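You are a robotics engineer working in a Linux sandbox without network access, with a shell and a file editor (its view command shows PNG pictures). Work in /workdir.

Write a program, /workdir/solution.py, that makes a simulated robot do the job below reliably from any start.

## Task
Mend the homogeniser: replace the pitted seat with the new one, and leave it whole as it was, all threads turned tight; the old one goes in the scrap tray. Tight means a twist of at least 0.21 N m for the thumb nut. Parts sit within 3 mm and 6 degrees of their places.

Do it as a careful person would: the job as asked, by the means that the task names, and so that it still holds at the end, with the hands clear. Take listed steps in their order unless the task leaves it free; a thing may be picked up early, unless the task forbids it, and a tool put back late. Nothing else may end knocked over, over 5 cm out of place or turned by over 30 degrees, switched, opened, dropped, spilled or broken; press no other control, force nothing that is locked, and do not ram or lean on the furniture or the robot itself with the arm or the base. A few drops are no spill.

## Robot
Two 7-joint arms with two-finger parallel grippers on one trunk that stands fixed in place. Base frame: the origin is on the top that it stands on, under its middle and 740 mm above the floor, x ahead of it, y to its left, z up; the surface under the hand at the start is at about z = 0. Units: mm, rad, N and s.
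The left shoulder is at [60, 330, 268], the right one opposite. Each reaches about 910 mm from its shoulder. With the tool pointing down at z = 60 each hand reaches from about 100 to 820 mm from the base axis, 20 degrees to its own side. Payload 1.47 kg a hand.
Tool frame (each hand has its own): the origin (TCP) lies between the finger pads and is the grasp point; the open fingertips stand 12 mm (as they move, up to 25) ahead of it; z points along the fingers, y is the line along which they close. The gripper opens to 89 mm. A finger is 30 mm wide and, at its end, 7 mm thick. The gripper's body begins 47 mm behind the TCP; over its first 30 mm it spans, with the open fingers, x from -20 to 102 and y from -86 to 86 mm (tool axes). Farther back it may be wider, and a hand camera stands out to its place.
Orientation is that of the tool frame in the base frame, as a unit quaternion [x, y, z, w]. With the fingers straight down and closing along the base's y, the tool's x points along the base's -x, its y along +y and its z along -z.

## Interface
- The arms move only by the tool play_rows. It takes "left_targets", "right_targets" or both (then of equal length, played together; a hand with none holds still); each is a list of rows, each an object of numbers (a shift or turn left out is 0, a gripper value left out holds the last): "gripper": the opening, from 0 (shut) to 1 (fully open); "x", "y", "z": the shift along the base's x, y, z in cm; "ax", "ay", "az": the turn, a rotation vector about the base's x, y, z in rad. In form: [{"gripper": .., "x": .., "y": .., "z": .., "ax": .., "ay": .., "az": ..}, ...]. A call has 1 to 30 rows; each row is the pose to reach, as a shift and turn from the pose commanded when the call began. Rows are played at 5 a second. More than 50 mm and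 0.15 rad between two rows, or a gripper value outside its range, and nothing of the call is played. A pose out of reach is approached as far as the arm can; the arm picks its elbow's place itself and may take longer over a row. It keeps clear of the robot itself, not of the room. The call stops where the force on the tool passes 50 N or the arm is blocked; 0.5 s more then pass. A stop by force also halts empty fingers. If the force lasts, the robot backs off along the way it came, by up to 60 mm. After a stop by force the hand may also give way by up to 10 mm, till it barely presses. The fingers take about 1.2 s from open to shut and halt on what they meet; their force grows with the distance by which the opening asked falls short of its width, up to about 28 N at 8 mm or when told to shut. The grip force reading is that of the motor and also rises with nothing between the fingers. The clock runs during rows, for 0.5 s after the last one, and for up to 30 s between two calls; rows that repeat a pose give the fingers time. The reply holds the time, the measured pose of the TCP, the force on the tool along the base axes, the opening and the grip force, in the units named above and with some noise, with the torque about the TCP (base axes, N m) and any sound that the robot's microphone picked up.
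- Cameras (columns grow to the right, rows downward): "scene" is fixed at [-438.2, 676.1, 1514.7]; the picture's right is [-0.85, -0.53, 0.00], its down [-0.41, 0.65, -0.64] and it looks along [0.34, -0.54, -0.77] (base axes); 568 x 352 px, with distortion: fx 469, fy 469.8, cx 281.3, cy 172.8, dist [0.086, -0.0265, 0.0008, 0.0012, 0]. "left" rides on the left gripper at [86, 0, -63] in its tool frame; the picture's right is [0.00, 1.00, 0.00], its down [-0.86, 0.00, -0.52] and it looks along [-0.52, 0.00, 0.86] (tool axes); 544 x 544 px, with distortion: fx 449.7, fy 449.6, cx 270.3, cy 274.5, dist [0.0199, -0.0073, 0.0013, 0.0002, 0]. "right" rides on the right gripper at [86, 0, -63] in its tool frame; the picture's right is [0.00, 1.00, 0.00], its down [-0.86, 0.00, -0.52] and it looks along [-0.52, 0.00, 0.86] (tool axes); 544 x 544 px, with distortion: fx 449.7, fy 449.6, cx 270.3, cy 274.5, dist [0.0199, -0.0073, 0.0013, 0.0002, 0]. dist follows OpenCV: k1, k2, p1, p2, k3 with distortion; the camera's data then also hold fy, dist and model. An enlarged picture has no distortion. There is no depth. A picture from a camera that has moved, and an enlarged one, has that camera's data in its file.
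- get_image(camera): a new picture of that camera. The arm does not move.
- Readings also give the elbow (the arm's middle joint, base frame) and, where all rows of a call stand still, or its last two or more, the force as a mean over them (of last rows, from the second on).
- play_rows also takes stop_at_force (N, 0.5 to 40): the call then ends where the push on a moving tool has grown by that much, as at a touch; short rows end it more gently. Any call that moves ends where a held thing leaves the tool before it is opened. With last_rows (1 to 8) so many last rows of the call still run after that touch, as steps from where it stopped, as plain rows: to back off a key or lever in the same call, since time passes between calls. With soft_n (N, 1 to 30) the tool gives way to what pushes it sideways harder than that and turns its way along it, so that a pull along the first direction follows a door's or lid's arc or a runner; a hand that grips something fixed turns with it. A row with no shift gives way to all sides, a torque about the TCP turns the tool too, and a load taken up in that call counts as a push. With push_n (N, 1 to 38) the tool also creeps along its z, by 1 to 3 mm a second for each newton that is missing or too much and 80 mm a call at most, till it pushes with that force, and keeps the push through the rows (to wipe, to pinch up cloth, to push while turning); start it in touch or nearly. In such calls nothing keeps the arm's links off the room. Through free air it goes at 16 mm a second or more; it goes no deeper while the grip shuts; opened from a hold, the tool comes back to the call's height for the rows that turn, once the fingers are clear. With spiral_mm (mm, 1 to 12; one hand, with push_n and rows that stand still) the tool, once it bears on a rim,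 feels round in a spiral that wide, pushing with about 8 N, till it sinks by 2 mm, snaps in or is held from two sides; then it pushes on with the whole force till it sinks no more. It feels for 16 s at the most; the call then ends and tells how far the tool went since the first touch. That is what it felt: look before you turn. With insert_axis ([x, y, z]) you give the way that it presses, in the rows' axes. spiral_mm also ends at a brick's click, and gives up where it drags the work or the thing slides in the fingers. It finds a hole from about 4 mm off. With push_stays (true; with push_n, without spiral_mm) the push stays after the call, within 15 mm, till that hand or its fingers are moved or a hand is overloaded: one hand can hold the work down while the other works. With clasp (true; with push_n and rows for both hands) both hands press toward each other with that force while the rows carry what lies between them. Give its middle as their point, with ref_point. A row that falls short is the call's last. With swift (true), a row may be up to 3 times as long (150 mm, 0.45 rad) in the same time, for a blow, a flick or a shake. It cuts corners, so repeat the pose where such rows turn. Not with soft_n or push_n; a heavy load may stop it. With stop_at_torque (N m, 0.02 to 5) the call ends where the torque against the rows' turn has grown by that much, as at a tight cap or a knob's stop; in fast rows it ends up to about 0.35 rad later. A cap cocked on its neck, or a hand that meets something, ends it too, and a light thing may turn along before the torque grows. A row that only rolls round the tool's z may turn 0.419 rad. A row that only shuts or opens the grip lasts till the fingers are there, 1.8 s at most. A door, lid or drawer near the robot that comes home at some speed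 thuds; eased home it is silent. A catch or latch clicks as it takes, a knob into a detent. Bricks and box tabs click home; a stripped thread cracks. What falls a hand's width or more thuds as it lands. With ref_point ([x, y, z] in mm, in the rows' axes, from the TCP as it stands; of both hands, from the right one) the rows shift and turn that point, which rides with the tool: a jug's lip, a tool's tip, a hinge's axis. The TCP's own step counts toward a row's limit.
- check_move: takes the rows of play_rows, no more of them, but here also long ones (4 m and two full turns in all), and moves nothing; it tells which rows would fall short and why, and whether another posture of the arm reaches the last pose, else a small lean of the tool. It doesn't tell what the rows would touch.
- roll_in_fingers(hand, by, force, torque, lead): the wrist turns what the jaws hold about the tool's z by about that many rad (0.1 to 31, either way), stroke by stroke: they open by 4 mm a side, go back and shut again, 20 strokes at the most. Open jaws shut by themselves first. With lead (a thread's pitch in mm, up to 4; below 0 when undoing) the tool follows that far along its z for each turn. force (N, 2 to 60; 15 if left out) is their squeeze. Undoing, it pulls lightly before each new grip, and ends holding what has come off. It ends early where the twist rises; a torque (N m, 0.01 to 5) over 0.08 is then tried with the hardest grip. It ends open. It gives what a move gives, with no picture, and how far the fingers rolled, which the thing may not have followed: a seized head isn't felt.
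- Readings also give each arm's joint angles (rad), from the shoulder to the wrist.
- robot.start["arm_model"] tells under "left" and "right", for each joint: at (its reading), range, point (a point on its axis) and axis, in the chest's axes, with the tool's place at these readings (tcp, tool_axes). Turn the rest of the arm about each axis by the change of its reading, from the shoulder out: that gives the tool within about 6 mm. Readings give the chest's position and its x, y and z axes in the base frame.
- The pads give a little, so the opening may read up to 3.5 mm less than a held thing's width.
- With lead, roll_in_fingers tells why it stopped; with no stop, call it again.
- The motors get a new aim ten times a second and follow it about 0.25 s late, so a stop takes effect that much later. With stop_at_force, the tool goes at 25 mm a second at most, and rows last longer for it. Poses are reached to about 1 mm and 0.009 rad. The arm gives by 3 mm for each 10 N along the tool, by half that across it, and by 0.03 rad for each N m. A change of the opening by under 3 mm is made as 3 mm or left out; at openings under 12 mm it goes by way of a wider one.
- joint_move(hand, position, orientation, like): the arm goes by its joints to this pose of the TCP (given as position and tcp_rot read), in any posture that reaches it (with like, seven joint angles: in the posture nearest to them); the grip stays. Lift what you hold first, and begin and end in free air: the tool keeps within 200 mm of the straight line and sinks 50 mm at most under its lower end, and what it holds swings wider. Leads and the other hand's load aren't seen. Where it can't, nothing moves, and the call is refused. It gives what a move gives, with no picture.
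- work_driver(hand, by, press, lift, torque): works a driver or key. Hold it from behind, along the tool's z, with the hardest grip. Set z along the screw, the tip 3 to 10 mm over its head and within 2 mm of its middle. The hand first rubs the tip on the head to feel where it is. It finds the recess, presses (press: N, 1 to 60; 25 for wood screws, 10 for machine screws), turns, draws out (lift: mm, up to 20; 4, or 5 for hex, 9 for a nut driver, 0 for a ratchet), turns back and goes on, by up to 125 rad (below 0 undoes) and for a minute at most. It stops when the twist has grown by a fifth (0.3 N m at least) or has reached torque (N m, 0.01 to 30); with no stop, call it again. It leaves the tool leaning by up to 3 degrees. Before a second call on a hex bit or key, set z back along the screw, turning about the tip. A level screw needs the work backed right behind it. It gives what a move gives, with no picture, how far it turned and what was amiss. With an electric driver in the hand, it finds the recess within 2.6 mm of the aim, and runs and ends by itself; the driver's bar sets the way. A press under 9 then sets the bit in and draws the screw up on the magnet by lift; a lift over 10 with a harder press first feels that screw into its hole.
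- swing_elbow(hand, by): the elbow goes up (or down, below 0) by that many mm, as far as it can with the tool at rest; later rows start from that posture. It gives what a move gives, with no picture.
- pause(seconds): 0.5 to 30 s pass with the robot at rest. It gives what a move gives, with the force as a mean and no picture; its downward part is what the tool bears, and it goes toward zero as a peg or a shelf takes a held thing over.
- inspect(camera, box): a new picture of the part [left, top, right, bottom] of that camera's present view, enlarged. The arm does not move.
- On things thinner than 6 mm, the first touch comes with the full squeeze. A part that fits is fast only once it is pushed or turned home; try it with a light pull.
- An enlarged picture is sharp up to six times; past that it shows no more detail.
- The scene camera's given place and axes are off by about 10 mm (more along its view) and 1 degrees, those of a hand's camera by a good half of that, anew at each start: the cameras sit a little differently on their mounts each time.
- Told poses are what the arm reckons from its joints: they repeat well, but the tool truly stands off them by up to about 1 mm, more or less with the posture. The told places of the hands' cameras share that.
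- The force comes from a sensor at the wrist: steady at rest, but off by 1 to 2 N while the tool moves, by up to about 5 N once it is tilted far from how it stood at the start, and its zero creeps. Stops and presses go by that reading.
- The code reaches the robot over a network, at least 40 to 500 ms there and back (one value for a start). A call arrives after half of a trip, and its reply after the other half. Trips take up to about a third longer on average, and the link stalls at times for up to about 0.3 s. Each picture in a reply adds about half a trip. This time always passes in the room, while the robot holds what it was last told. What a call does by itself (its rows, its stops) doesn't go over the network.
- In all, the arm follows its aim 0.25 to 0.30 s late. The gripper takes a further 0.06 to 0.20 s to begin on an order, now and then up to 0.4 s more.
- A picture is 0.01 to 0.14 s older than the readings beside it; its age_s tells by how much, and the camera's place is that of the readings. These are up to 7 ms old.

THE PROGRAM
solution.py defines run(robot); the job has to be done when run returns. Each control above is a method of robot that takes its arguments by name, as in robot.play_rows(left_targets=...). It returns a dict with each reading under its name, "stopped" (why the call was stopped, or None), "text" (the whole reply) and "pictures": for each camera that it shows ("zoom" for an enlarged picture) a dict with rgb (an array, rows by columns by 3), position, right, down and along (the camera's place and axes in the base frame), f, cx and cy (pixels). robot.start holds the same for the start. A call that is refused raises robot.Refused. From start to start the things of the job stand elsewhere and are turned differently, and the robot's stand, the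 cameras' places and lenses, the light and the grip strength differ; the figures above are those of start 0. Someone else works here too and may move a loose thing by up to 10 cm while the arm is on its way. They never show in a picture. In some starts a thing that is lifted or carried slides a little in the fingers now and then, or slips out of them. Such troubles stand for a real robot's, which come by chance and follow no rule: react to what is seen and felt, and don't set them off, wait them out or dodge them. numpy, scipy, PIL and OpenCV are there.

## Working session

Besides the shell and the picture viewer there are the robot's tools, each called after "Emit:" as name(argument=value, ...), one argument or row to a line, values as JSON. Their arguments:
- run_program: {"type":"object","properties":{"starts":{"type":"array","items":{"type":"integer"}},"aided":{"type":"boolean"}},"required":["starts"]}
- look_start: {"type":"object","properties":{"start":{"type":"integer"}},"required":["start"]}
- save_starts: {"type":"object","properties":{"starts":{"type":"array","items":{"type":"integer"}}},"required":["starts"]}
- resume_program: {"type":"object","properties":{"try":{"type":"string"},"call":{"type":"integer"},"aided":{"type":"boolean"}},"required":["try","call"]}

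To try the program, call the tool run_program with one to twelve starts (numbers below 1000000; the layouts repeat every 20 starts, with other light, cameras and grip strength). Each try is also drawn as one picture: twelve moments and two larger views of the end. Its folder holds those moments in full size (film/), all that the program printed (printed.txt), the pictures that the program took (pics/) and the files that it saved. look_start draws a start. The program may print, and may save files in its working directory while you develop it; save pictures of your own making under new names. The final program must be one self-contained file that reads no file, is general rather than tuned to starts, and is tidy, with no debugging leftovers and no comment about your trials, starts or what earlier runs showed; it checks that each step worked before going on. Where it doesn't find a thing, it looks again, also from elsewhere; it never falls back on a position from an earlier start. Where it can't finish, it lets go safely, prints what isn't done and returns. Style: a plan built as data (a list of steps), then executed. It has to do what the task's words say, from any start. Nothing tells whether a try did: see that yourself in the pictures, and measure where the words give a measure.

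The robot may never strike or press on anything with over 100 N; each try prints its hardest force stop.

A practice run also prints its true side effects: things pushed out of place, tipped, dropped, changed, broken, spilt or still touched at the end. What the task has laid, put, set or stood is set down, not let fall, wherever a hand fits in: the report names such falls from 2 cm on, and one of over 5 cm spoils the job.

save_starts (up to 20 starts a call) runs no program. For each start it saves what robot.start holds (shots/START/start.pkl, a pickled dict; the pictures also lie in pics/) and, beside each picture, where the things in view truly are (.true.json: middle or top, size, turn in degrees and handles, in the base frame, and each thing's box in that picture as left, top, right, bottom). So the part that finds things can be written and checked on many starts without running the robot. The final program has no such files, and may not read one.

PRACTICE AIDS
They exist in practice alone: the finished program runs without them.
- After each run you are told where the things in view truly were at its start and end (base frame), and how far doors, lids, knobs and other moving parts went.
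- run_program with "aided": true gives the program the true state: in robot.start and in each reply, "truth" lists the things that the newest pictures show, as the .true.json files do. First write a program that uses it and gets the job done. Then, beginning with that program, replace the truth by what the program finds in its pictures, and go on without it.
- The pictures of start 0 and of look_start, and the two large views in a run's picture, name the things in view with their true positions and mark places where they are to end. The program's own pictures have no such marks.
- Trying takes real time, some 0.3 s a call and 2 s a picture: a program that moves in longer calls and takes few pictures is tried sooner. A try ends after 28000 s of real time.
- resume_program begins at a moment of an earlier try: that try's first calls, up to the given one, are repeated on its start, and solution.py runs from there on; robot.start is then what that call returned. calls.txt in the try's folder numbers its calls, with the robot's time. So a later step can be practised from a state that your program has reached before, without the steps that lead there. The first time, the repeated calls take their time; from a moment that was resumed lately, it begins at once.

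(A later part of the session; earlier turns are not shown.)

Emit:
run_program(
  starts=[81,84,87,89,91,94,102,103,110,117,118,119],
  aided=true,
)

```text
start 81: the program ran to its end; ended at 912 s after 454 calls; force stops 0; side effects: none; picture: runs/055_start81/film.png
truly, at the start (base frame, mm): homogeniser block middle [298.0, -115.0, 61.0], turned -74.0 degrees; new seat middle [348.0, 299.0, 13.0], turned -88.0 degrees; valve guide middle [298.0, -115.0, 44.0], turned -74.0 degrees; valve plunger middle [298.0, -115.0, 77.0], turned -74.0 degrees; valve spring middle [298.0, -115.0, 82.0], turned -74.0 degrees; yoke middle [298.0, -115.0, 100.0], turned -73.0 degrees; thumb nut middle [287.0, -77.0, 114.0], turned -74.0 degrees; thumb nut middle [309.0, -154.0, 114.0], turned -74.0 degrees; scrap top [330.0, -428.0, 4.0], turned -103.0 degrees; leaflet middle [521.0, -72.0, 133.0], turned -83.0 degrees; scrap tray middle [330.0, -428.0, 9.0], turned -103.0 degrees; wipes pack middle [635.0, -520.0, 38.0], turned -90.0 degrees
truly, at the end (base frame, mm): homogeniser block middle [298.0, -115.0, 61.0], turned -74.0 degrees; new seat middle [298.0, -115.0, 33.0], turned -164.0 degrees; valve guide middle [298.0, -114.0, 44.0], turned -74.0 degrees; valve plunger middle [298.0, -115.0, 77.0], turned -64.0 degrees; valve spring middle [299.0, -114.0, 82.0], turned -36.0 degrees; yoke middle [297.0, -115.0, 100.0], turned -74.0 degrees; thumb nut middle [287.0, -77.0, 122.0], turned -106.0 degrees; thumb nut middle [309.0, -154.0, 122.0], turned 176.0 degrees; pitted seat middle [333.0, -430.0, 13.0], turned 168.0 degrees; scrap top [330.0, -428.0, 4.0], turned -103.0 degrees; scrap tray middle [330.0, -428.0, 9.0], turned -103.0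 degrees
497 take off guide: the guide slipped out of the fingers
699 fit guide: the guide slipped out of the fingers
912 The homogeniser is mended.

start 84: the program ran to its end; ended at 1762 s after 613 calls; force stops 0; side effects: hg seat on the floor; picture: runs/055_start84/film.png
truly, at the start (base frame, mm): homogeniser block middle [326.0, -195.0, 61.0], turned -59.0 degrees; new seat middle [348.0, 379.0, 13.0], turned -90.0 degrees; valve guide middle [326.0, -195.0, 44.0], turned -59.0 degrees; valve plunger middle [326.0, -195.0, 77.0], turned -59.0 degrees; valve spring middle [326.0, -195.0, 82.0], turned -59.0 degrees; yoke middle [326.0, -195.0, 100.0], turned -59.0 degrees; thumb nut middle [305.0, -161.0, 114.0], turned -59.0 degrees; thumb nut middle [347.0, -230.0, 114.0], turned -59.0 degrees; scrap top [376.0, -442.0, 4.0], turned -55.0 degrees; leaflet middle [552.0, 26.0, 133.0], turned -86.0 degrees; scrap tray middle [376.0, -442.0, 9.0], turned -55.0 degrees
truly, at the end (base frame, mm): homogeniser block middle [325.0, -196.0, 61.0], turned -59.0 degrees; new seat middle [-144.0, 1055.0, -728.0], turned -26.0 degrees; valve guide middle [261.0, -521.0, 14.0], turned -58.0 degrees; valve plunger middle [261.0, -521.0, 43.0], turned -58.0 degrees; valve spring middle [261.0, -521.0, 48.0], turned -58.0 degrees; yoke middle [461.0, -321.0, 6.0], turned -58.0 degrees; thumb nut middle [299.0, -24.0, 9.0], turned 23.0 degrees; thumb nut middle [240.0, -78.0, 9.0], turned -7.0 degrees; pitted seat middle [378.0, -443.0, 13.0], turned -25.0 degrees; scrap top [376.0, -442.0, 4.0], turned -55.0 degrees; leaflet middle [552.0, 26.0, 133.0], turned -86.0 degrees; scrap tray middle [376.0, -442.0, 9.0], turned -55.0 degrees
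518 fit new seat: the new seat slipped out of the fingers
714 fit new seat: no hand gets a close look at the new seat
906 fit new seat: no hand gets a close look at the new seat
964 fit new seat: the fingers missed the new seat
1139 fit new seat: no hand gets a close look at the new seat
1185 fit new seat: the fingers missed the new seat
1370 fit new seat: no hand gets a close look at the new seat
1561 fit new seat: no hand gets a close look at the new seat
1762 ile "solution.py", line 1166, in hunt
    if not any(self.scene.discover([view], thing) for view in itertools.chain(views, more)):
           ~~~^^^^^^^^^^^^^^^^^^^^^^^^^^^^^^^^^^^^^^^^^^^^^^^^^^^^^^^^^^^^^^^^^^^^^^^^^^^^^
  File "solution.py", line 1166, in <genexpr>
    if not any(self.scene.discover([view], thing) for view in itertools.chain(views, more)):
                                                              ~~~~~~~~~~~~~~~^^^^^^^^^^^^^
  File "solution.py", line 1118, in <genexpr>
    return (self.hand.look() for station in stations if self.try_travel(station, FULL_GAP))
            ~~~~~~~~~~~~~~^^
  File "solution.py", line 1602, in new
    if before: before(self, *a, **k)
               ~~~~~~^^^^^^^^^^^^^^^
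  File "solution.py", line 1665, in _cap
    if _S['t'] > 1750: raise RuntimeError('capped')
                       ^^^^^^^^^^^^^^^^^^^^^^^^^^^^
RuntimeError: capped

start 87: the program ran to its end; ended at 833 s after 397 calls; force stops 0; side effects: none; picture: runs/055_start87/film.png
truly, at the start (base frame, mm): homogeniser block middle [336.0, -179.0, 61.0], turned -136.0 degrees; new seat middle [373.0, 222.0, 13.0], turned -91.0 degrees; valve guide middle [336.0, -179.0, 44.0], turned -136.0 degrees; valve plunger middle [337.0, -179.0, 77.0], turned -136.0 degrees; valve spring middle [337.0, -179.0, 82.0], turned -136.0 degrees; yoke middle [337.0, -179.0, 100.0], turned -136.0 degrees; thumb nut middle [365.0, -151.0, 114.0], turned -136.0 degrees; thumb nut middle [308.0, -207.0, 114.0], turned -136.0 degrees; scrap top [347.0, -598.0, 4.0], turned -123.0 degrees; scrap tray middle [347.0, -598.0, 9.0], turned -123.0 degrees; leaflet middle [598.0, -262.0, 133.0], turned -89.0 degrees; wipes pack middle [635.0, -670.0, 38.0], turned -90.0 degrees; spares tray middle [381.0, 221.0, 9.0], turned -91.0 degrees
truly, at the end (base frame, mm): homogeniser block middle [336.0, -179.0, 61.0], turned -136.0 degrees; new seat middle [336.0, -179.0, 33.0], turned 165.0 degrees; valve guide middle [337.0, -179.0, 44.0], turned -136.0 degrees; valve plunger middle [336.0, -179.0, 77.0], turned -136.0 degrees; yoke middle [337.0, -179.0, 100.0], turned -136.0 degrees; thumb nut middle [365.0, -151.0, 122.0], turned -61.0 degrees; thumb nut middle [307.0, -207.0, 122.0], turned 15.0 degrees; pitted seat middle [347.0, -601.0, 13.0], turned 147.0 degrees; scrap top [347.0, -599.0, 4.0], turned -123.0 degrees; scrap tray middle [347.0, -599.0,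 9.0], turned -123.0 degrees
833 The homogeniser is mended.

start 89: the program ran to its end; ended at 866 s after 391 calls; force stops 0; side effects: none; picture: runs/055_start89/film.png
truly, at the start (base frame, mm): homogeniser block middle [256.0, -240.0, 61.0], turned -93.0 degrees; new seat middle [312.0, 273.0, 13.0], turned -90.0 degrees; valve guide middle [256.0, -240.0, 44.0], turned -93.0 degrees; valve plunger middle [256.0, -240.0, 77.0], turned -93.0 degrees; yoke middle [256.0, -240.0, 100.0], turned -92.0 degrees; thumb nut middle [258.0, -200.0, 114.0], turned -93.0 degrees; thumb nut middle [254.0, -280.0, 114.0], turned -93.0 degrees; scrap top [283.0, -561.0, 4.0], turned -106.0 degrees; scrap tray middle [283.0, -561.0, 9.0], turned -106.0 degrees; leaflet middle [503.0, -150.0, 133.0], turned -110.0 degrees; wipes pack middle [585.0, -620.0, 38.0], turned -90.0 degrees
truly, at the end (base frame, mm): homogeniser block middle [256.0, -240.0, 61.0], turned -93.0 degrees; new seat middle [256.0, -240.0, 33.0], turned 177.0 degrees; valve guide middle [256.0, -239.0, 44.0], turned -93.0 degrees; valve plunger middle [256.0, -239.0, 77.0], turned -93.0 degrees; yoke middle [257.0, -240.0, 100.0], turned -93.0 degrees; thumb nut middle [258.0, -200.0, 122.0], turned -96.0 degrees; thumb nut middle [254.0, -280.0, 122.0], turned 153.0 degrees; pitted seat middle [284.0, -563.0, 13.0], turned 134.0 degrees; scrap top [283.0, -561.0, 4.0], turned -106.0 degrees; scrap tray middle [283.0, -561.0, 9.0], turned -106.0 degrees; wipes pack middle [585.0, -620.0, 38.0], turned -90.0 degrees
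866 The homogeniser is mended.

start 91: the program ran to its end; ended at 778 s after 419 calls; force stops 0; side effects: none; picture: runs/055_start91/film.png
truly, at the start (base frame, mm): homogeniser block middle [193.0, 137.0, 61.0], turned -127.0 degrees; new seat middle [366.0, 316.0, 13.0], turned -83.0 degrees; valve guide middle [193.0, 137.0, 44.0], turned -127.0 degrees; valve plunger middle [193.0, 137.0, 77.0], turned -127.0 degrees; valve spring middle [193.0, 137.0, 82.0], turned -127.0 degrees; yoke middle [194.0, 137.0, 100.0], turned -127.0 degrees; thumb nut middle [217.0, 169.0, 114.0], turned -127.0 degrees; thumb nut middle [169.0, 105.0, 114.0], turned -127.0 degrees; scrap top [387.0, -439.0, 4.0], turned -91.0 degrees; leaflet middle [591.0, -160.0, 133.0], turned -84.0 degrees; spares tray middle [374.0, 317.0, 9.0], turned -83.0 degrees; glove pack middle [635.0, 420.0, 38.0], turned -90.0 degrees
truly, at the end (base frame, mm): homogeniser block middle [193.0, 137.0, 61.0], turned -126.0 degrees; valve guide middle [194.0, 137.0, 44.0], turned -126.0 degrees; valve plunger middle [194.0, 137.0, 77.0], turned -124.0 degrees; yoke middle [193.0, 137.0, 100.0], turned -126.0 degrees; thumb nut middle [217.0, 169.0, 122.0], turned -113.0 degrees; thumb nut middle [169.0, 105.0, 122.0], turned 148.0 degrees; pitted seat middle [388.0, -440.0, 13.0], turned 149.0 degrees; scrap top [387.0, -439.0, 4.0], turned -91.0 degrees; scrap tray middle [387.0, -439.0, 9.0], turned -91.0 degrees
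778 The homogeniser is mended.

start 94: the program ran to its end; ended at 867 s after 401 calls; force stops 0; side effects: none; picture: runs/055_start94/film.png
truly, at the start (base frame, mm): homogeniser block middle [361.0, 216.0, 61.0], turned -65.0 degrees; new seat middle [333.0, 449.0, 13.0], turned -86.0 degrees; valve guide middle [361.0, 216.0, 44.0], turned -65.0 degrees; valve plunger middle [361.0, 216.0, 77.0], turned -65.0 degrees; yoke middle [361.0, 216.0, 100.0], turned -65.0 degrees; thumb nut middle [344.0, 252.0, 114.0], turned -65.0 degrees; thumb nut middle [378.0, 179.0, 114.0], turned -65.0 degrees; scrap top [312.0, -304.0, 4.0], turned -81.0 degrees; leaflet middle [581.0, -11.0, 133.0], turned -94.0 degrees; spares tray middle [341.0, 450.0, 9.0], turned -86.0 degrees; glove pack middle [635.0, 520.0, 38.0], turned -90.0 degrees; scrap tray middle [312.0, -304.0, 9.0], turned -81.0 degrees
truly, at the end (base frame, mm): homogeniser block middle [361.0, 216.0, 61.0], turned -65.0 degrees; new seat middle [407.0, 341.0, 17.0], turned -45.0 degrees; yoke middle [200.0, 59.0, 6.0], turned -66.0 degrees; thumb nut middle [262.0, 139.0, 9.0], turned 157.0 degrees; pitted seat middle [315.0, -304.0, 13.0], turned -172.0 degrees; scrap top [313.0, -304.0, 4.0], turned -81.0 degrees
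610 fit new seat: the new seat slipped out of the fingers
628 fit new seat: the fingers met something on their way to the new seat
659 fit new seat: the new seat slipped out of the fingers
702 fit new seat: the fingers met something on their way to the new seat
716 fit new seat: the fingers met something on their way to the new seat
747 fit new seat: the fingers met something on their way to the new seat
774 fit new seat: the fingers met something on their way to the new seat
800 fit new seat: the fingers met something on their way to the new seat
830 fit new seat: the fingers met something on their way to the new seat
853 fit new seat: the fingers met something on their way to the new seat
867 Not done: fit new seat; fit guide; fit plunger; fit spring; fit yoke; fit second nut; fit first nut

start 102: the program ran to its end; ended at 748 s after 412 calls; force stops 0; side effects: none; picture: runs/055_start102/film.png
truly, at the start (base frame, mm): homogeniser block middle [289.0, -150.0, 61.0], turned -115.0 degrees; valve guide middle [289.0, -150.0, 44.0], turned -115.0 degrees; valve plunger middle [289.0, -150.0, 77.0], turned -115.0 degrees; valve spring middle [289.0, -150.0, 82.0], turned -115.0 degrees; yoke middle [289.0, -150.0, 100.0], turned -115.0 degrees; thumb nut middle [306.0, -114.0, 114.0], turned -115.0 degrees; thumb nut middle [272.0, -186.0, 114.0], turned -115.0 degrees; scrap top [328.0, -466.0, 4.0], turned -99.0 degrees; scrap tray middle [328.0, -466.0, 9.0], turned -99.0 degrees; wipes pack middle [585.0, -570.0, 38.0], turned -90.0 degrees; leaflet middle [505.0, -133.0, 133.0], turned -89.0 degrees
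truly, at the end (base frame, mm): homogeniser block middle [289.0, -150.0, 61.0], turned -115.0 degrees; new seat middle [288.0, -150.0, 33.0], turned 163.0 degrees; valve guide middle [289.0, -149.0, 44.0], turned -115.0 degrees; valve plunger middle [289.0, -149.0, 77.0], turned -115.0 degrees; valve spring middle [290.0, -149.0, 82.0], turned -115.0 degrees; yoke middle [288.0, -149.0, 100.0], turned -115.0 degrees; thumb nut middle [306.0, -114.0, 122.0], turned -50.0 degrees; thumb nut middle [272.0, -186.0, 122.0], turned 101.0 degrees; pitted seat middle [329.0, -467.0, 13.0], turned 141.0 degrees; scrap top [328.0, -466.0, 4.0], turned -99.0 degrees; scrap tray middle [328.0, -466.0, 9.0], turned -99.0 degrees; wipes pack middle [585.0, -570.0, 38.0], turned -90.0 degrees
542 fit new seat: the new seat slipped out of the fingers
748 The homogeniser is mended.

start 103: the program ran to its end; ended at 1755 s after 492 calls; force stops 0; side effects: none; picture: runs/055_start103/film.png
truly, at the start (base frame, mm): homogeniser block middle [334.0, -244.0, 61.0], turned -123.0 degrees; new seat middle [349.0, 235.0, 13.0], turned -88.0 degrees; valve guide middle [334.0, -244.0, 44.0], turned -123.0 degrees; valve plunger middle [334.0, -244.0, 77.0], turned -123.0 degrees; valve spring middle [334.0, -244.0, 82.0], turned -123.0 degrees; yoke middle [334.0, -244.0, 100.0], turned -123.0 degrees; thumb nut middle [356.0, -211.0, 114.0], turned -123.0 degrees; thumb nut middle [312.0, -277.0, 114.0], turned -123.0 degrees; scrap top [372.0, -533.0, 4.0], turned -64.0 degrees; leaflet middle [583.0, -127.0, 133.0], turned -98.0 degrees; scrap tray middle [372.0, -533.0, 9.0], turned -64.0 degrees; wipes pack middle [635.0, -620.0, 38.0], turned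 -90.0 degrees; spares tray middle [357.0, 235.0, 9.0], turned -88.0 degrees
truly, at the end (base frame, mm): homogeniser block middle [334.0, -244.0, 61.0], turned -123.0 degrees; new seat middle [349.0, 235.0, 13.0], turned -88.0 degrees; valve guide middle [321.0, 21.0, 14.0], turned -123.0 degrees; valve plunger middle [321.0, 22.0, 43.0], turned -123.0 degrees; valve spring middle [321.0, 22.0, 48.0], turned -123.0 degrees; yoke middle [200.0, -59.0, 6.0], turned -123.0 degrees; thumb nut middle [260.0, -139.0, 9.0], turned -93.0 degrees; thumb nut middle [319.0, -81.0, 9.0], turned 104.0 degrees; pitted seat middle [334.0, -244.0, 33.0], turned -123.0 degrees; spares tray middle [357.0, 235.0, 9.0], turned -88.0 degrees; leaflet middle [583.0, -127.0, 133.0], turned -98.0 degrees; glove pack middle [635.0, 320.0, 38.0], turned -90.0 degrees
416 unscrew second nut: the second nut slipped out of the fingers
1078 take off guide: no hand gets a close look at the spring
1330 take off guide: no hand gets a close look at the spring
1713 take off guide: no hand gets a close look at the spring
1755 ools.dropwhile(perform, PLAN))
  File "solution.py", line 1557, in perform
    if attempt(*step):
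       ~~~~~~~^^^^^^^
  File "solution.py", line 1549, in attempt
    getattr(job, action)(*names)
    ~~~~~~~~~~~~~~~~~~~~^^^^^^^^
  File "solution.py", line 1603, in new
    out = old(self, *a, **k)
  File "solution.py", line 1603, in new
    out = old(self, *a, **k)
  File "solution.py", line 1425, in take_off
    self.visit(rider)
    ~~~~~~~~~~^^^^^^^
  File "solution.py", line 1142, in visit
    view = self.look_at(thing)
  File "solution.py", line 1134, in look_at
    return hand.look()
           ~~~~~~~~~^^
  File "solution.py", line 1602, in new
    if before: before(self, *a, **k)
               ~~~~~~^^^^^^^^^^^^^^^
  File "solution.py", line 1665, in _cap
    if _S['t'] > 1750: raise RuntimeError('capped')
                       ^^^^^^^^^^^^^^^^^^^^^^^^^^^^
RuntimeError: capped

start 110: the program ran to its end; ended at 991 s after 420 calls; force stops 0; side effects: none; picture: runs/055_start110/film.png
truly, at the start (base frame, mm): homogeniser block middle [233.0, -235.0, 61.0], turned -96.0 degrees; new seat middle [298.0, 318.0, 13.0], turned -90.0 degrees; valve guide middle [233.0, -236.0, 44.0], turned -96.0 degrees; valve plunger middle [233.0, -235.0, 77.0], turned -96.0 degrees; yoke middle [234.0, -235.0, 100.0], turned -96.0 degrees; thumb nut middle [237.0, -196.0, 114.0], turned -96.0 degrees; thumb nut middle [229.0, -275.0, 114.0], turned -96.0 degrees; scrap top [314.0, -484.0, 4.0], turned -108.0 degrees; leaflet middle [475.0, -123.0, 133.0], turned -99.0 degrees; scrap tray middle [314.0, -484.0, 9.0], turned -108.0 degrees; wipes pack middle [585.0, -570.0, 38.0], turned -90.0 degrees
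truly, at the end (base frame, mm): homogeniser block middle [233.0, -236.0, 61.0], turned -96.0 degrees; valve guide middle [233.0, -236.0, 44.0], turned -96.0 degrees; valve plunger middle [233.0, -236.0, 77.0], turned -96.0 degrees; yoke middle [234.0, -236.0, 100.0], turned -96.0 degrees; thumb nut middle [237.0, -196.0, 122.0], turned -120.0 degrees; thumb nut middle [229.0, -275.0, 122.0], turned -92.0 degrees; pitted seat middle [317.0, -483.0, 13.0], turned 163.0 degrees; scrap top [314.0, -484.0, 4.0], turned -108.0 degrees; scrap tray middle [314.0, -484.0, 9.0], turned -108.0 degrees; wipes pack middle [585.0, -570.0, 38.0], turned -90.0 degrees
934 fit first nut: the fingers missed the first nut
991 The homogeniser is mended.

start 117: the program ran to its end; ended at 918 s after 420 calls; force stops 0; side effects: none; picture: runs/055_start117/film.png
truly, at the start (base frame, mm): homogeniser block middle [124.0, -27.0, 61.0], turned -92.0 degrees; valve guide middle [124.0, -27.0, 44.0], turned -92.0 degrees; valve plunger middle [124.0, -27.0, 77.0], turned -92.0 degrees; valve spring middle [124.0, -27.0, 82.0], turned -92.0 degrees; yoke middle [124.0, -27.0, 100.0], turned -92.0 degrees; thumb nut middle [125.0, 13.0, 114.0], turned -92.0 degrees; thumb nut middle [123.0, -67.0, 114.0], turned -92.0 degrees; scrap top [343.0, -158.0, 4.0], turned -113.0 degrees; scrap tray middle [343.0, -158.0, 9.0], turned -113.0 degrees; wipes pack middle [585.0, -270.0, 38.0], turned -90.0 degrees; leaflet middle [537.0, 259.0, 133.0], turned -102.0 degrees
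truly, at the end (base frame, mm): homogeniser block middle [124.0, -27.0, 61.0], turned -92.0 degrees; valve guide middle [124.0, -27.0, 44.0], turned -91.0 degrees; valve plunger middle [124.0, -27.0, 77.0], turned -92.0 degrees; valve spring middle [124.0, -27.0, 82.0], turned -92.0 degrees; yoke middle [123.0, -28.0, 100.0], turned -91.0 degrees; thumb nut middle [125.0, 13.0, 122.0], turned -29.0 degrees; thumb nut middle [123.0, -67.0, 122.0], turned 22.0 degrees; folded blue t-shirt middle [99.0, -662.0, 29.0], turned -89.0 degrees; glove pack middle [585.0, 670.0, 38.0], turned -90.0 degrees
485 take off yoke: the yoke slipped out of the fingers
918 The homogeniser is mended.

start 118: the program ran to its end; ended at 885 s after 436 calls; force stops 0; side effects: none; picture: runs/055_start118/film.png
truly, at the start (base frame, mm): homogeniser block middle [296.0, 233.0, 61.0], turned -102.0 degrees; new seat middle [313.0, 528.0, 13.0], turned -87.0 degrees; valve guide middle [296.0, 233.0, 44.0], turned -102.0 degrees; valve plunger middle [296.0, 233.0, 77.0], turned -102.0 degrees; valve spring middle [296.0, 233.0, 82.0], turned -102.0 degrees; yoke middle [297.0, 233.0, 100.0], turned -102.0 degrees; thumb nut middle [304.0, 272.0, 114.0], turned -102.0 degrees; thumb nut middle [288.0, 193.0, 114.0], turned -102.0 degrees; leaflet middle [540.0, 53.0, 133.0], turned -80.0 degrees; spares tray middle [321.0, 528.0, 9.0], turned -87.0 degrees
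truly, at the end (base frame, mm): homogeniser block middle [296.0, 233.0, 61.0], turned -102.0 degrees; valve guide middle [297.0, 232.0, 44.0], turned -102.0 degrees; valve plunger middle [297.0, 233.0, 77.0], turned -102.0 degrees; yoke middle [296.0, 233.0, 100.0], turned -102.0 degrees; thumb nut middle [304.0, 272.0, 122.0], turned -89.0 degrees; thumb nut middle [288.0, 194.0, 122.0], turned 43.0 degrees; pitted seat middle [324.0, -275.0, 13.0], turned -156.0 degrees; scrap top [323.0, -277.0, 4.0], turned -96.0 degrees; spares tray middle [321.0, 530.0, 9.0], turned -88.0 degrees; glove pack middle [585.0, 570.0, 38.0], turned -90.0 degrees
635 fit new seat: the new seat slipped out of the fingers
655 fit new seat: the fingers missed the new seat
885 The homogeniser is mended.

start 119: the program ran to its end; ended at 780 s after 411 calls; force stops 0; side effects: none; picture: runs/055_start119/film.png
truly, at the start (base frame, mm): homogeniser block middle [157.0, 72.0, 61.0], turned -126.0 degrees; new seat middle [300.0, 305.0, 13.0], turned -93.0 degrees; valve guide middle [157.0, 72.0, 44.0], turned -126.0 degrees; yoke middle [157.0, 72.0, 100.0], turned -126.0 degrees; thumb nut middle [181.0, 105.0, 114.0], turned -126.0 degrees; thumb nut middle [133.0, 40.0, 114.0], turned -126.0 degrees; scrap top [322.0, -457.0, 4.0], turned -73.0 degrees; glove pack middle [585.0, 370.0, 38.0], turned -90.0 degrees; leaflet middle [545.0, -2.0, 133.0], turned -91.0 degrees; spares tray middle [308.0, 305.0, 9.0], turned -93.0 degrees; scrap tray middle [322.0, -457.0, 9.0], turned -73.0 degrees
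truly, at the end (base frame, mm): homogeniser block middle [157.0, 73.0, 61.0], turned -126.0 degrees; valve guide middle [157.0, 73.0, 44.0], turned -126.0 degrees; valve plunger middle [158.0, 73.0, 77.0], turned -126.0 degrees; yoke middle [157.0, 72.0, 100.0], turned -126.0 degrees; thumb nut middle [180.0, 105.0, 122.0], turned 136.0 degrees; thumb nut middle [133.0, 40.0, 122.0], turned 122.0 degrees; pitted seat middle [324.0, -458.0, 13.0], turned 167.0 degrees; scrap top [322.0, -457.0, 4.0], turned -73.0 degrees; scrap tray middle [322.0, -457.0, 9.0], turned -73.0 degrees; wipes pack middle [585.0, -570.0, 38.0], turned -90.0 degrees
780 The homogeniser is mended.
```

```bash
cd /workdir; ls; wc -l src/*.py; tail -60 runs/055_start103/log.txt; cat runs/055_start103/printed.txt | tail -20
```

```text
__pycache__
dev
last.sh
log.txt
mont.py
pics
runs
shots
solution.py
src
start0
summ.py
   19 src/0_head.py
  222 src/1_geometry.py
  220 src/2_vision.py
  130 src/3_things.py
  210 src/4_scene.py
  184 src/5_hand.py
  532 src/6_job.py
   48 src/7_plan.py
 1565 total
1682.5     see plunger 0.09 (384.2,184.3,13.0 y-171.2 t90.0) err [ 96.8 171.9 -30. ] true yaw -123.0 tilt 0 
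1682.5     see plunger 0.27 (277.7,40.4,33.4 y-23.7 t64.7) err [-14.3   5.6   5.4] true yaw -123.0 tilt 0 
1682.5     see plunger 0.59 (320.7,21.5,5.6 y56.3 t0.0) err [-0.3 -0.5 -2.4] true yaw -123.0 tilt 0 
1698.0   #477 r play8 [280.9,150.6,319.1] h0 F[-0.7,0.0,-0.9] Tz0.03 g88.8 J[54,3,21,102,-27,70,84]  
1698.0   look 98
1698.0     see plunger 0.18 (349.5,223.4,4.0 y56.3 t0.0) err [ 28.5 201.4  -4. ] true yaw -123.0 tilt 0 
1698.0     see plunger 0.18 (389.7,270.7,17.0 y75.1 t90.0) err [ 73.9 214.1 -26. ] true yaw -123.0 tilt 0 
1698.0     see plunger 0.20 (386.1,197.3,68.5 y-103.7 t136.3) err [7.010e+01 1.989e+02 1.000e-01] true yaw -123.0 tilt 0 
1698.0     see plunger 0.83 (320.7,21.6,6.6 y56.3 t0.0) err [-0.3 -0.4 -1.4] true yaw -123.0 tilt 0 
1712.8   #480 r play14 [281.3,-109.9,319.8] h0 F[-0.7,0.0,-0.9] Tz0.0 g88.8 J[54,-47,4,146,-19,68,62]  
1712.8   look 99
1712.8     see plunger 0.24 (485.9,-205.3,0.0 y56.3 t0.0) err [ 164.9 -227.2   -8. ] true yaw -123.0 tilt 0 
1712.8     see plunger 0.31 (494.6,-173.8,13.0 y-79.9 t90.0) err [ 167.7 -230.3  -30. ] true yaw -123.0 tilt 0 
1712.8     see plunger 0.24 (286.8,-305.3,21.7 y96.4 t42.6) err [ -35.7 -303.6    4.5] true yaw -123.0 tilt 0 
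1712.8     see plunger 0.42 (320.7,20.4,23.6 y56.3 t0.0) err [-0.3 -1.5 15.6] true yaw -123.0 tilt 0 
1712.8 PRINT take off guide: no hand gets a close look at the spring
1712.8 STEP free_hand cpu 1033
1727.5   #482 r play1 [281.2,-109.5,319.9] h0 F[-0.6,-0.1,-0.8] Tz0.01 g88.8 J[54,-46,4,146,-19,68,62]  
1728.4   #483 r play1 [281.2,-109.5,319.9] h0 F[-0.5,-0.1,-0.8] Tz0.0 g88.8 J[54,-46,4,146,-19,68,62]  
1729.5   #484 r play1 [281.2,-109.5,319.9] h0 F[-0.5,0.0,-0.9] Tz-0.01 g88.8 J[54,-46,4,146,-19,68,62]  
1729.5    state at call 484
1729.5 STEP take_off guide cpu 1033
1733.6   #486 r play15 [321.3,20.8,130.0] h56 F[-0.8,0.3,0.0] Tz0.01 g55.6 J[69,2,-16,132,0,46,-3]  
1733.6   look 100
1733.6     see guide 0.98 (321.1,21.3,-0.0 y56.4 t0.0) err [ 0.1  0.3 -0. ] true yaw -123.0 tilt 0 
1735.8   #489 r play2 [321.1,21.6,162.1] h56 F[-0.5,0.0,-0.2] Tz0.0 g25.6 J[69,-1,-15,130,-1,52,-2]  
1735.8   look 101
1735.8     see guide 0.98 (321.0,21.2,-0.0 y56.4 t0.0) err [-0.   0.2 -0. ] true yaw -123.0 tilt 0 
1735.8     see plunger 0.19 (324.0,-55.6,0.0 y56.4 t0.0) err [  3.  -77.6  -8. ] true yaw -123.0 tilt 0 
1735.8     see plunger 0.24 (352.5,-116.4,3.9 y-120.3 t41.0) err [  19.9 -158.3  -12.7] true yaw -123.0 tilt 0 
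1735.8     see plunger 0.33 (365.2,-124.3,3.9 y-123.4 t45.8) err [  29.9 -166.9  -14.8] true yaw -123.0 tilt 0 
1735.8     see plunger 0.33 (321.2,21.0,14.5 y56.4 t0.0) err [ 0.2 -1.   6.5] true yaw -123.0 tilt 0 
1755.0   #492 r play2 [320.8,20.7,151.2] h56 F[-0.5,-0.1,-0.2] Tz0.01 g38.8 J[69,0,-15,131,-1,50,-2]  
1755.0 PRINT ools.dropwhile(perform, PLAN))
  File "solution.py", line 1557, in perform
    if attempt(*step):
       ~~~~~~~^^^^^^^
  File "solution.py", line 1549, in attempt
    getattr(job, action)(*names)
    ~~~~~~~~~~~~~~~~~~~~^^^^^^^^
  File "solution.py", line 1603, in new
    out = old(self, *a, **k)
  File "solution.py", line 1603, in new
    out = old(self, *a, **k)
  File "solution.py", line 1425, in take_off
    self.visit(rider)
    ~~~~~~~~~~^^^^^^^
  File "solution.py", line 1142, in visit
    view = self.look_at(thing)
  File "solution.py", line 1134, in look_at
    return hand.look()
           ~~~~~~~~~^^
  File "solution.py", line 1602, in new
    if before: before(self, *a, **k)
               ~~~~~~^^^^^^^^^^^^^^^
  File "solution.py", line 1665, in _cap
    if _S['t'] > 1750: raise RuntimeError('capped')
                       ^^^^^^^^^^^^^^^^^^^^^^^^^^^^
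RuntimeError: capped

  File "solution.py", line 1603, in new
    out = old(self, *a, **k)
  File "solution.py", line 1603, in new
    out = old(self, *a, **k)
  File "solution.py", line 1425, in take_off
    self.visit(rider)
    ~~~~~~~~~~^^^^^^^
  File "solution.py", line 1142, in visit
    view = self.look_at(thing)
  File "solution.py", line 1134, in look_at
    return hand.look()
           ~~~~~~~~~^^
  File "solution.py", line 1602, in new
    if before: before(self, *a, **k)
               ~~~~~~^^^^^^^^^^^^^^^
  File "solution.py", line 1665, in _cap
    if _S['t'] > 1750: raise RuntimeError('capped')
                       ^^^^^^^^^^^^^^^^^^^^^^^^^^^^
RuntimeError: capped
```

```bash
cd /workdir; cat src/0_head.py src/4_scene.py
```

```text
"""Mends the homogeniser: takes it apart, swaps the pitted seat for the new one and builds it up again.

Things are found by drawing models of their edges onto the pictures of the hand cameras. The job is the list
PLAN at the end of this file. Each step looks before it acts, checks what it did, and is tried again if needed.
Lengths are in mm and angles in degrees, unless a name says otherwise; a pose is a 4 x 4 matrix.
"""
import copy
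import itertools

import cv2
import numpy as np
from scipy import ndimage, optimize
from scipy.spatial.transform import Rotation


class Trouble(Exception):
    """A step did not go as it should."""


# ------------------------------------------------------------------------------------------------ the scene

PLAIN = 0.58    # the score from which no other ways of resting are tried
SURE = 0.42     # the least score for which a thing counts as seen
LIKELY = 0.35   # the least score for which a find is followed up
WAYS = (("standing", 0.0), ("lying", 0.03), ("perched", 0.1))   # in which a thing may rest, and the doubt of each


class Scene:
    """Where the things are believed to be, and the ways to check that against a view."""

    def __init__(self):
        self.things, self.bench = make_things(), Bench()
        self.trays = [self.things["scrap tray"], self.things["spares tray"]]

    def known(self):
        return [thing for thing in self.things.values() if thing.chain()[0].offset is not None]

    def load(self, thing):
        """The thing and all that it bears."""
        return [other for other in self.things.values() if thing in other.chain()]

    def riders(self, thing):
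        """The parts that belong on the thing, from the lowest up."""
        return [rider for part in self.things.values() if part.base is thing for rider in (part, *self.riders(part))]

    def besides(self, thing):
        return [other for other in self.known() if thing not in other.chain()]

    def whole(self, thing):
        """The shapes of the thing and of all that it bears, in its frame."""
        return thing.shapes + [Placed(shape, other.offset) for other in self.things.values() if other.on is thing
                               for shape in self.whole(other)]

    def tray_at(self, pose):
        return next((tray for tray in self.trays if tray.offset is not None
                     and (np.abs(inverse(tray.pose) @ pose)[:2, 3] < (61, 51)).all()), None)

    def shapes_of(self, things):
        return [Placed(shape, thing.pose) for thing in things for shape in thing.shapes]

    def recognise(self, view, thing, trials, leeway, blur=1.5, axes=np.eye(4), with_load=False):
        """The best fit to the thing's edges and colour that the trials lead to, and its score (0 to 1)."""
        shapes = self.whole(thing) if with_load else thing.shapes
        others = self.shapes_of(other for other in (self.besides(thing) if with_load else self.known())
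                                if other is not thing)
        coloured, best = view.coloured(thing.colour), (None, 0.0)
        for pose in search(view, shapes, trials, blur, others):
            pose, support = fit(view, shapes, pose, leeway, others, 2 + 2 * blur, axes, 0.6 if with_load else 0.35)
            core = apply(pose, thing.core)
            core = core[view.shows(core, others)]
            share = view.pick(coloured, core).sum() / max(len(core), 1)
            best = max(best, (pose, support * min(1.0, share / 0.5)), key=lambda item: item[1])
        return best

    def in_fingers(self, view, thing):
        axes, middle = thing.on.pose, shift(*thing.middle)
        shifts = apply(axes, grid(8, 1, (-0.6, 0.6))[:, (0, 2, 1)]) - axes[:3, 3]
        trials = [(thing.pose @ middle @ spin("y", pitch) @ inverse(middle), shifts)
                  for pitch in ((0, -9, 9) if thing.round else (0, -5, 5, -10, 10))]
        leeway = (3, 1, 1, 0, 0.5, 0) if thing.round else (3, 1, 1, 0, 2, 0.5)
        return self.recognise(view, thing, trials, leeway, axes=axes)

    def on_base(self, view, thing):
        trials = [(thing.place @ shift(z=z), grid(0, 1, range(-3, 3))) for z in np.arange(0, thing.slide + 3, 6)]
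        leeway = (1, 0.1, 3, 0, 0, 0) if thing.round else (1, 1, 3, 1, 1, 1)
        pose, score = self.recognise(view, thing, trials, leeway, axes=spin("z", yaw_of(view.pose)))
        return pose, score if score and pose[2, 3] > thing.place[2, 3] - 5 else 0.0

    def standing(self, view, thing):
        turns = (0,) if thing.round else (0, -3, 3)
        trials = [(turned(thing.pose, turn), grid(10, 1)) for turn in turns]
        return self.recognise(view, thing, trials, (3, 3, 0, 0, 0, max(turns)))

    def anywhere(self, view, thing, way):
        """Tries the thing, at rest on whatever is known to be there, wherever the view shows its colour."""
        blur = 2.5 if thing.base else 3.0
        step = (3 if way == "perched" else 1.5) * blur * view.eye[2] / view.focal[0]
        likely = ndimage.binary_closing(view.coloured(thing.colour) & ~view.bare(), iterations=6 if thing.base else 12)
        spots = grid(1.3 * view.eye[2], step) + (*view.eye[:2], 0)
        relief = self.bench.relief(self.besides(thing) if thing.base else [])
        if thing.base:
            spots = spots[self.bench.in_sight(spots, view.eye)]
        if way == "perched":
            spots = spots[self.bench.at(self.bench.widened(relief, thing.radius) > TRAY_FLOOR + 1, spots)]
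        for taken in thing.dead_ends + [other.centre for other in self.besides(thing) if other.shapes is thing.shapes]:
            spots = spots[np.linalg.norm((spots - taken)[:, :2], axis=1) > 15]
        trials, ground = [], self.bench.at(relief, spots)
        for pose in thing.attitudes(way):
            body = apply(pose, thing.points)
            some = spots + np.outer(ground - body[:, 2].min(), (0, 0, 1))
            if way == "perched":
                body = body[::len(body) // 40 + 1] * (0.7, 0.7, 1)
                some[:, 2] = np.maximum(some[:, 2], (self.bench.at(relief, spots[:, None] + body) - body[:, 2]).max(1))
            some = some[view.pick(likely, some) & ((ground < TRAY_FLOOR + 1) | (way == "perched"))]
            trials.append((pose, some[view.shows(some)]))
        if not thing.base:
            leeway = (8, 8, 5, 0.5, 0.5, 5)
        elif way == "perched":
            leeway = (8, 8, 0 if thing.round else 5, 10, 10, 10)
        else:
            leeway = (8, 8, 0, 0, 0, 10)
        return self.recognise(view, thing, trials, leeway, blur, with_load=True)

    def confirm(self, view, thing):
        """Looks for the thing close to where it is believed to be, and notes its pose if it is there."""
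        where = self.in_fingers if isinstance(thing.on, Hand) else self.on_base if thing.fitted else self.standing
        pose, score = where(view, thing)
        if score > SURE:
            thing.put(pose, thing.on)
            thing.last_known = pose
        return score > SURE

    def discover(self, views, thing):
        """Looks for the thing all over the views, and notes the likeliest pose, if there is any."""
        finds = []
        for view in views:
            unexplained = view.without(self.shapes_of(self.besides(thing)))
            for way, doubt in WAYS if thing.base else WAYS[:1]:
                if thing.base and any(score > PLAIN for score, _, _ in finds):
                    break
                pose, score = self.anywhere(unexplained, thing, way)
                if score and (way != "perched" or apply(pose, thing.points)[:, 2].min() > -2.5):
                    finds.append((score - doubt - thing.surprise(pose), pose, None))
            if thing.base:
                pose, score = self.on_base(view, thing)
                finds.append((score + 0.03, pose, thing.base))
        score, pose, base = max(finds, key=lambda item: item[0], default=(0, None, None))
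        if score < (LIKELY if thing.base else SURE):
            return False
        if thing.base:
            thing.put(pose, base or self.tray_at(pose))
            thing.fallen |= thing.astray
        else:
            thing.put(upright(*pose[:2, 3], 0, yaw_of(pose)))
        return True


class Bench:
    """A map of the bench from above. Whatever has not been seen to be bare counts as tall."""

    CELL = 4.0
    TALL = 270.0
    ROBOT = ((0, 0, 68), (60, 330, 130), (60, -330, 130))   # x, y and radius of the post and of the arms' feet

    def __init__(self):
        x, y = np.meshgrid(np.arange(-300, 900, self.CELL), np.arange(-1000, 1000, self.CELL), indexing="ij")
        self.cells = np.dstack([x, y, 0 * x])
        self.bare = np.zeros(x.shape, bool)
        self.robot = np.any([np.hypot(x - ahead, y - aside) < radius for ahead, aside, radius in self.ROBOT], axis=0)

    def index(self, points):
        cells = np.rint((points[..., :2] - self.cells[0, 0, :2]) / self.CELL)
        return np.clip(cells, 0, np.array(self.bare.shape) - 1).astype(np.int32)

    def at(self, layer, points):
        return layer[tuple(np.moveaxis(self.index(points), -1, 0))]

    def under(self, points):
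        corners = cv2.convexHull(np.ascontiguousarray(self.index(points)[:, ::-1]))
        return cv2.fillConvexPoly(np.zeros(self.bare.shape, np.uint8), corners, 1) > 0

    def learn(self, views, things):
        """Notes what the views show to be bare; the known things and their shadows stand on bare bench, too."""
        cells = self.cells.reshape(-1, 3)
        for view in views:
            self.bare |= (view.shows(cells) & view.pick(view.bare(), cells)).reshape(self.bare.shape)
        for thing in things:
            self.bare |= ndimage.distance_transform_edt(~self.under(apply(thing.pose, thing.points))) * self.CELL < 40
        self.bare = ~ndimage.binary_opening(~self.bare, iterations=3, border_value=1)

    def in_sight(self, spots, eye):
        """Whether the spots lie on the bench with nothing unknown between them and the eye.
        The unknown is taken to slope up and away from the robot, as a leaflet with pictures of the parts does."""
        shares = np.linspace(0, min(1, self.TALL / eye[2]), 12)[:, None]
        rays = spots[:, None] * (1 - shares) + eye * shares
        ahead = self.cells[..., 0]
        edge = np.maximum.accumulate(np.where(ndimage.binary_dilation(self.bare, iterations=5), ahead, -np.inf))
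        return (rays[..., 2] >= 2 * self.at(ahead - edge, rays)).all(1) & ~self.at(self.robot, spots)

    def relief(self, things, margin=0.0):
        """How high the things stand in each cell, or within the margin of it."""
        ground = np.zeros(self.bare.shape)
        for thing in things:
            for shape in (shape for shape in thing.shapes if not isinstance(shape, Hole)):
                points = apply(thing.pose, points_on([shape], 10))
                ground = np.maximum(ground, self.under(points) * points[:, 2].max())
        return self.widened(ground, margin)

    def heights(self, things, margin=0.0):
        """The relief, together with the robot and all that is unknown."""
        return np.maximum(self.relief(things, margin), self.widened(self.TALL * (self.robot | ~self.bare), margin))

    def widened(self, ground, margin):
        return ndimage.maximum_filter(ground, 2 * int(margin / self.CELL) + 1)

    def lowest(self, ground, body, pose):
        """The height of the pose at which the body (points in its frame) would touch down."""
        points = apply(pose, body)
        return pose[2, 3] + (self.at(ground, points) - points[:, 2]).max()

    def room(self, things):
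        """How much bare bench there is round each cell, with those things on it."""
        return ndimage.distance_transform_edt(self.heights(things) == 0) * self.CELL

    def spots(self, things, room):
        """Places with so much room round them."""
        return self.cells[::5, ::5][self.room(things)[::5, ::5] > room]
```

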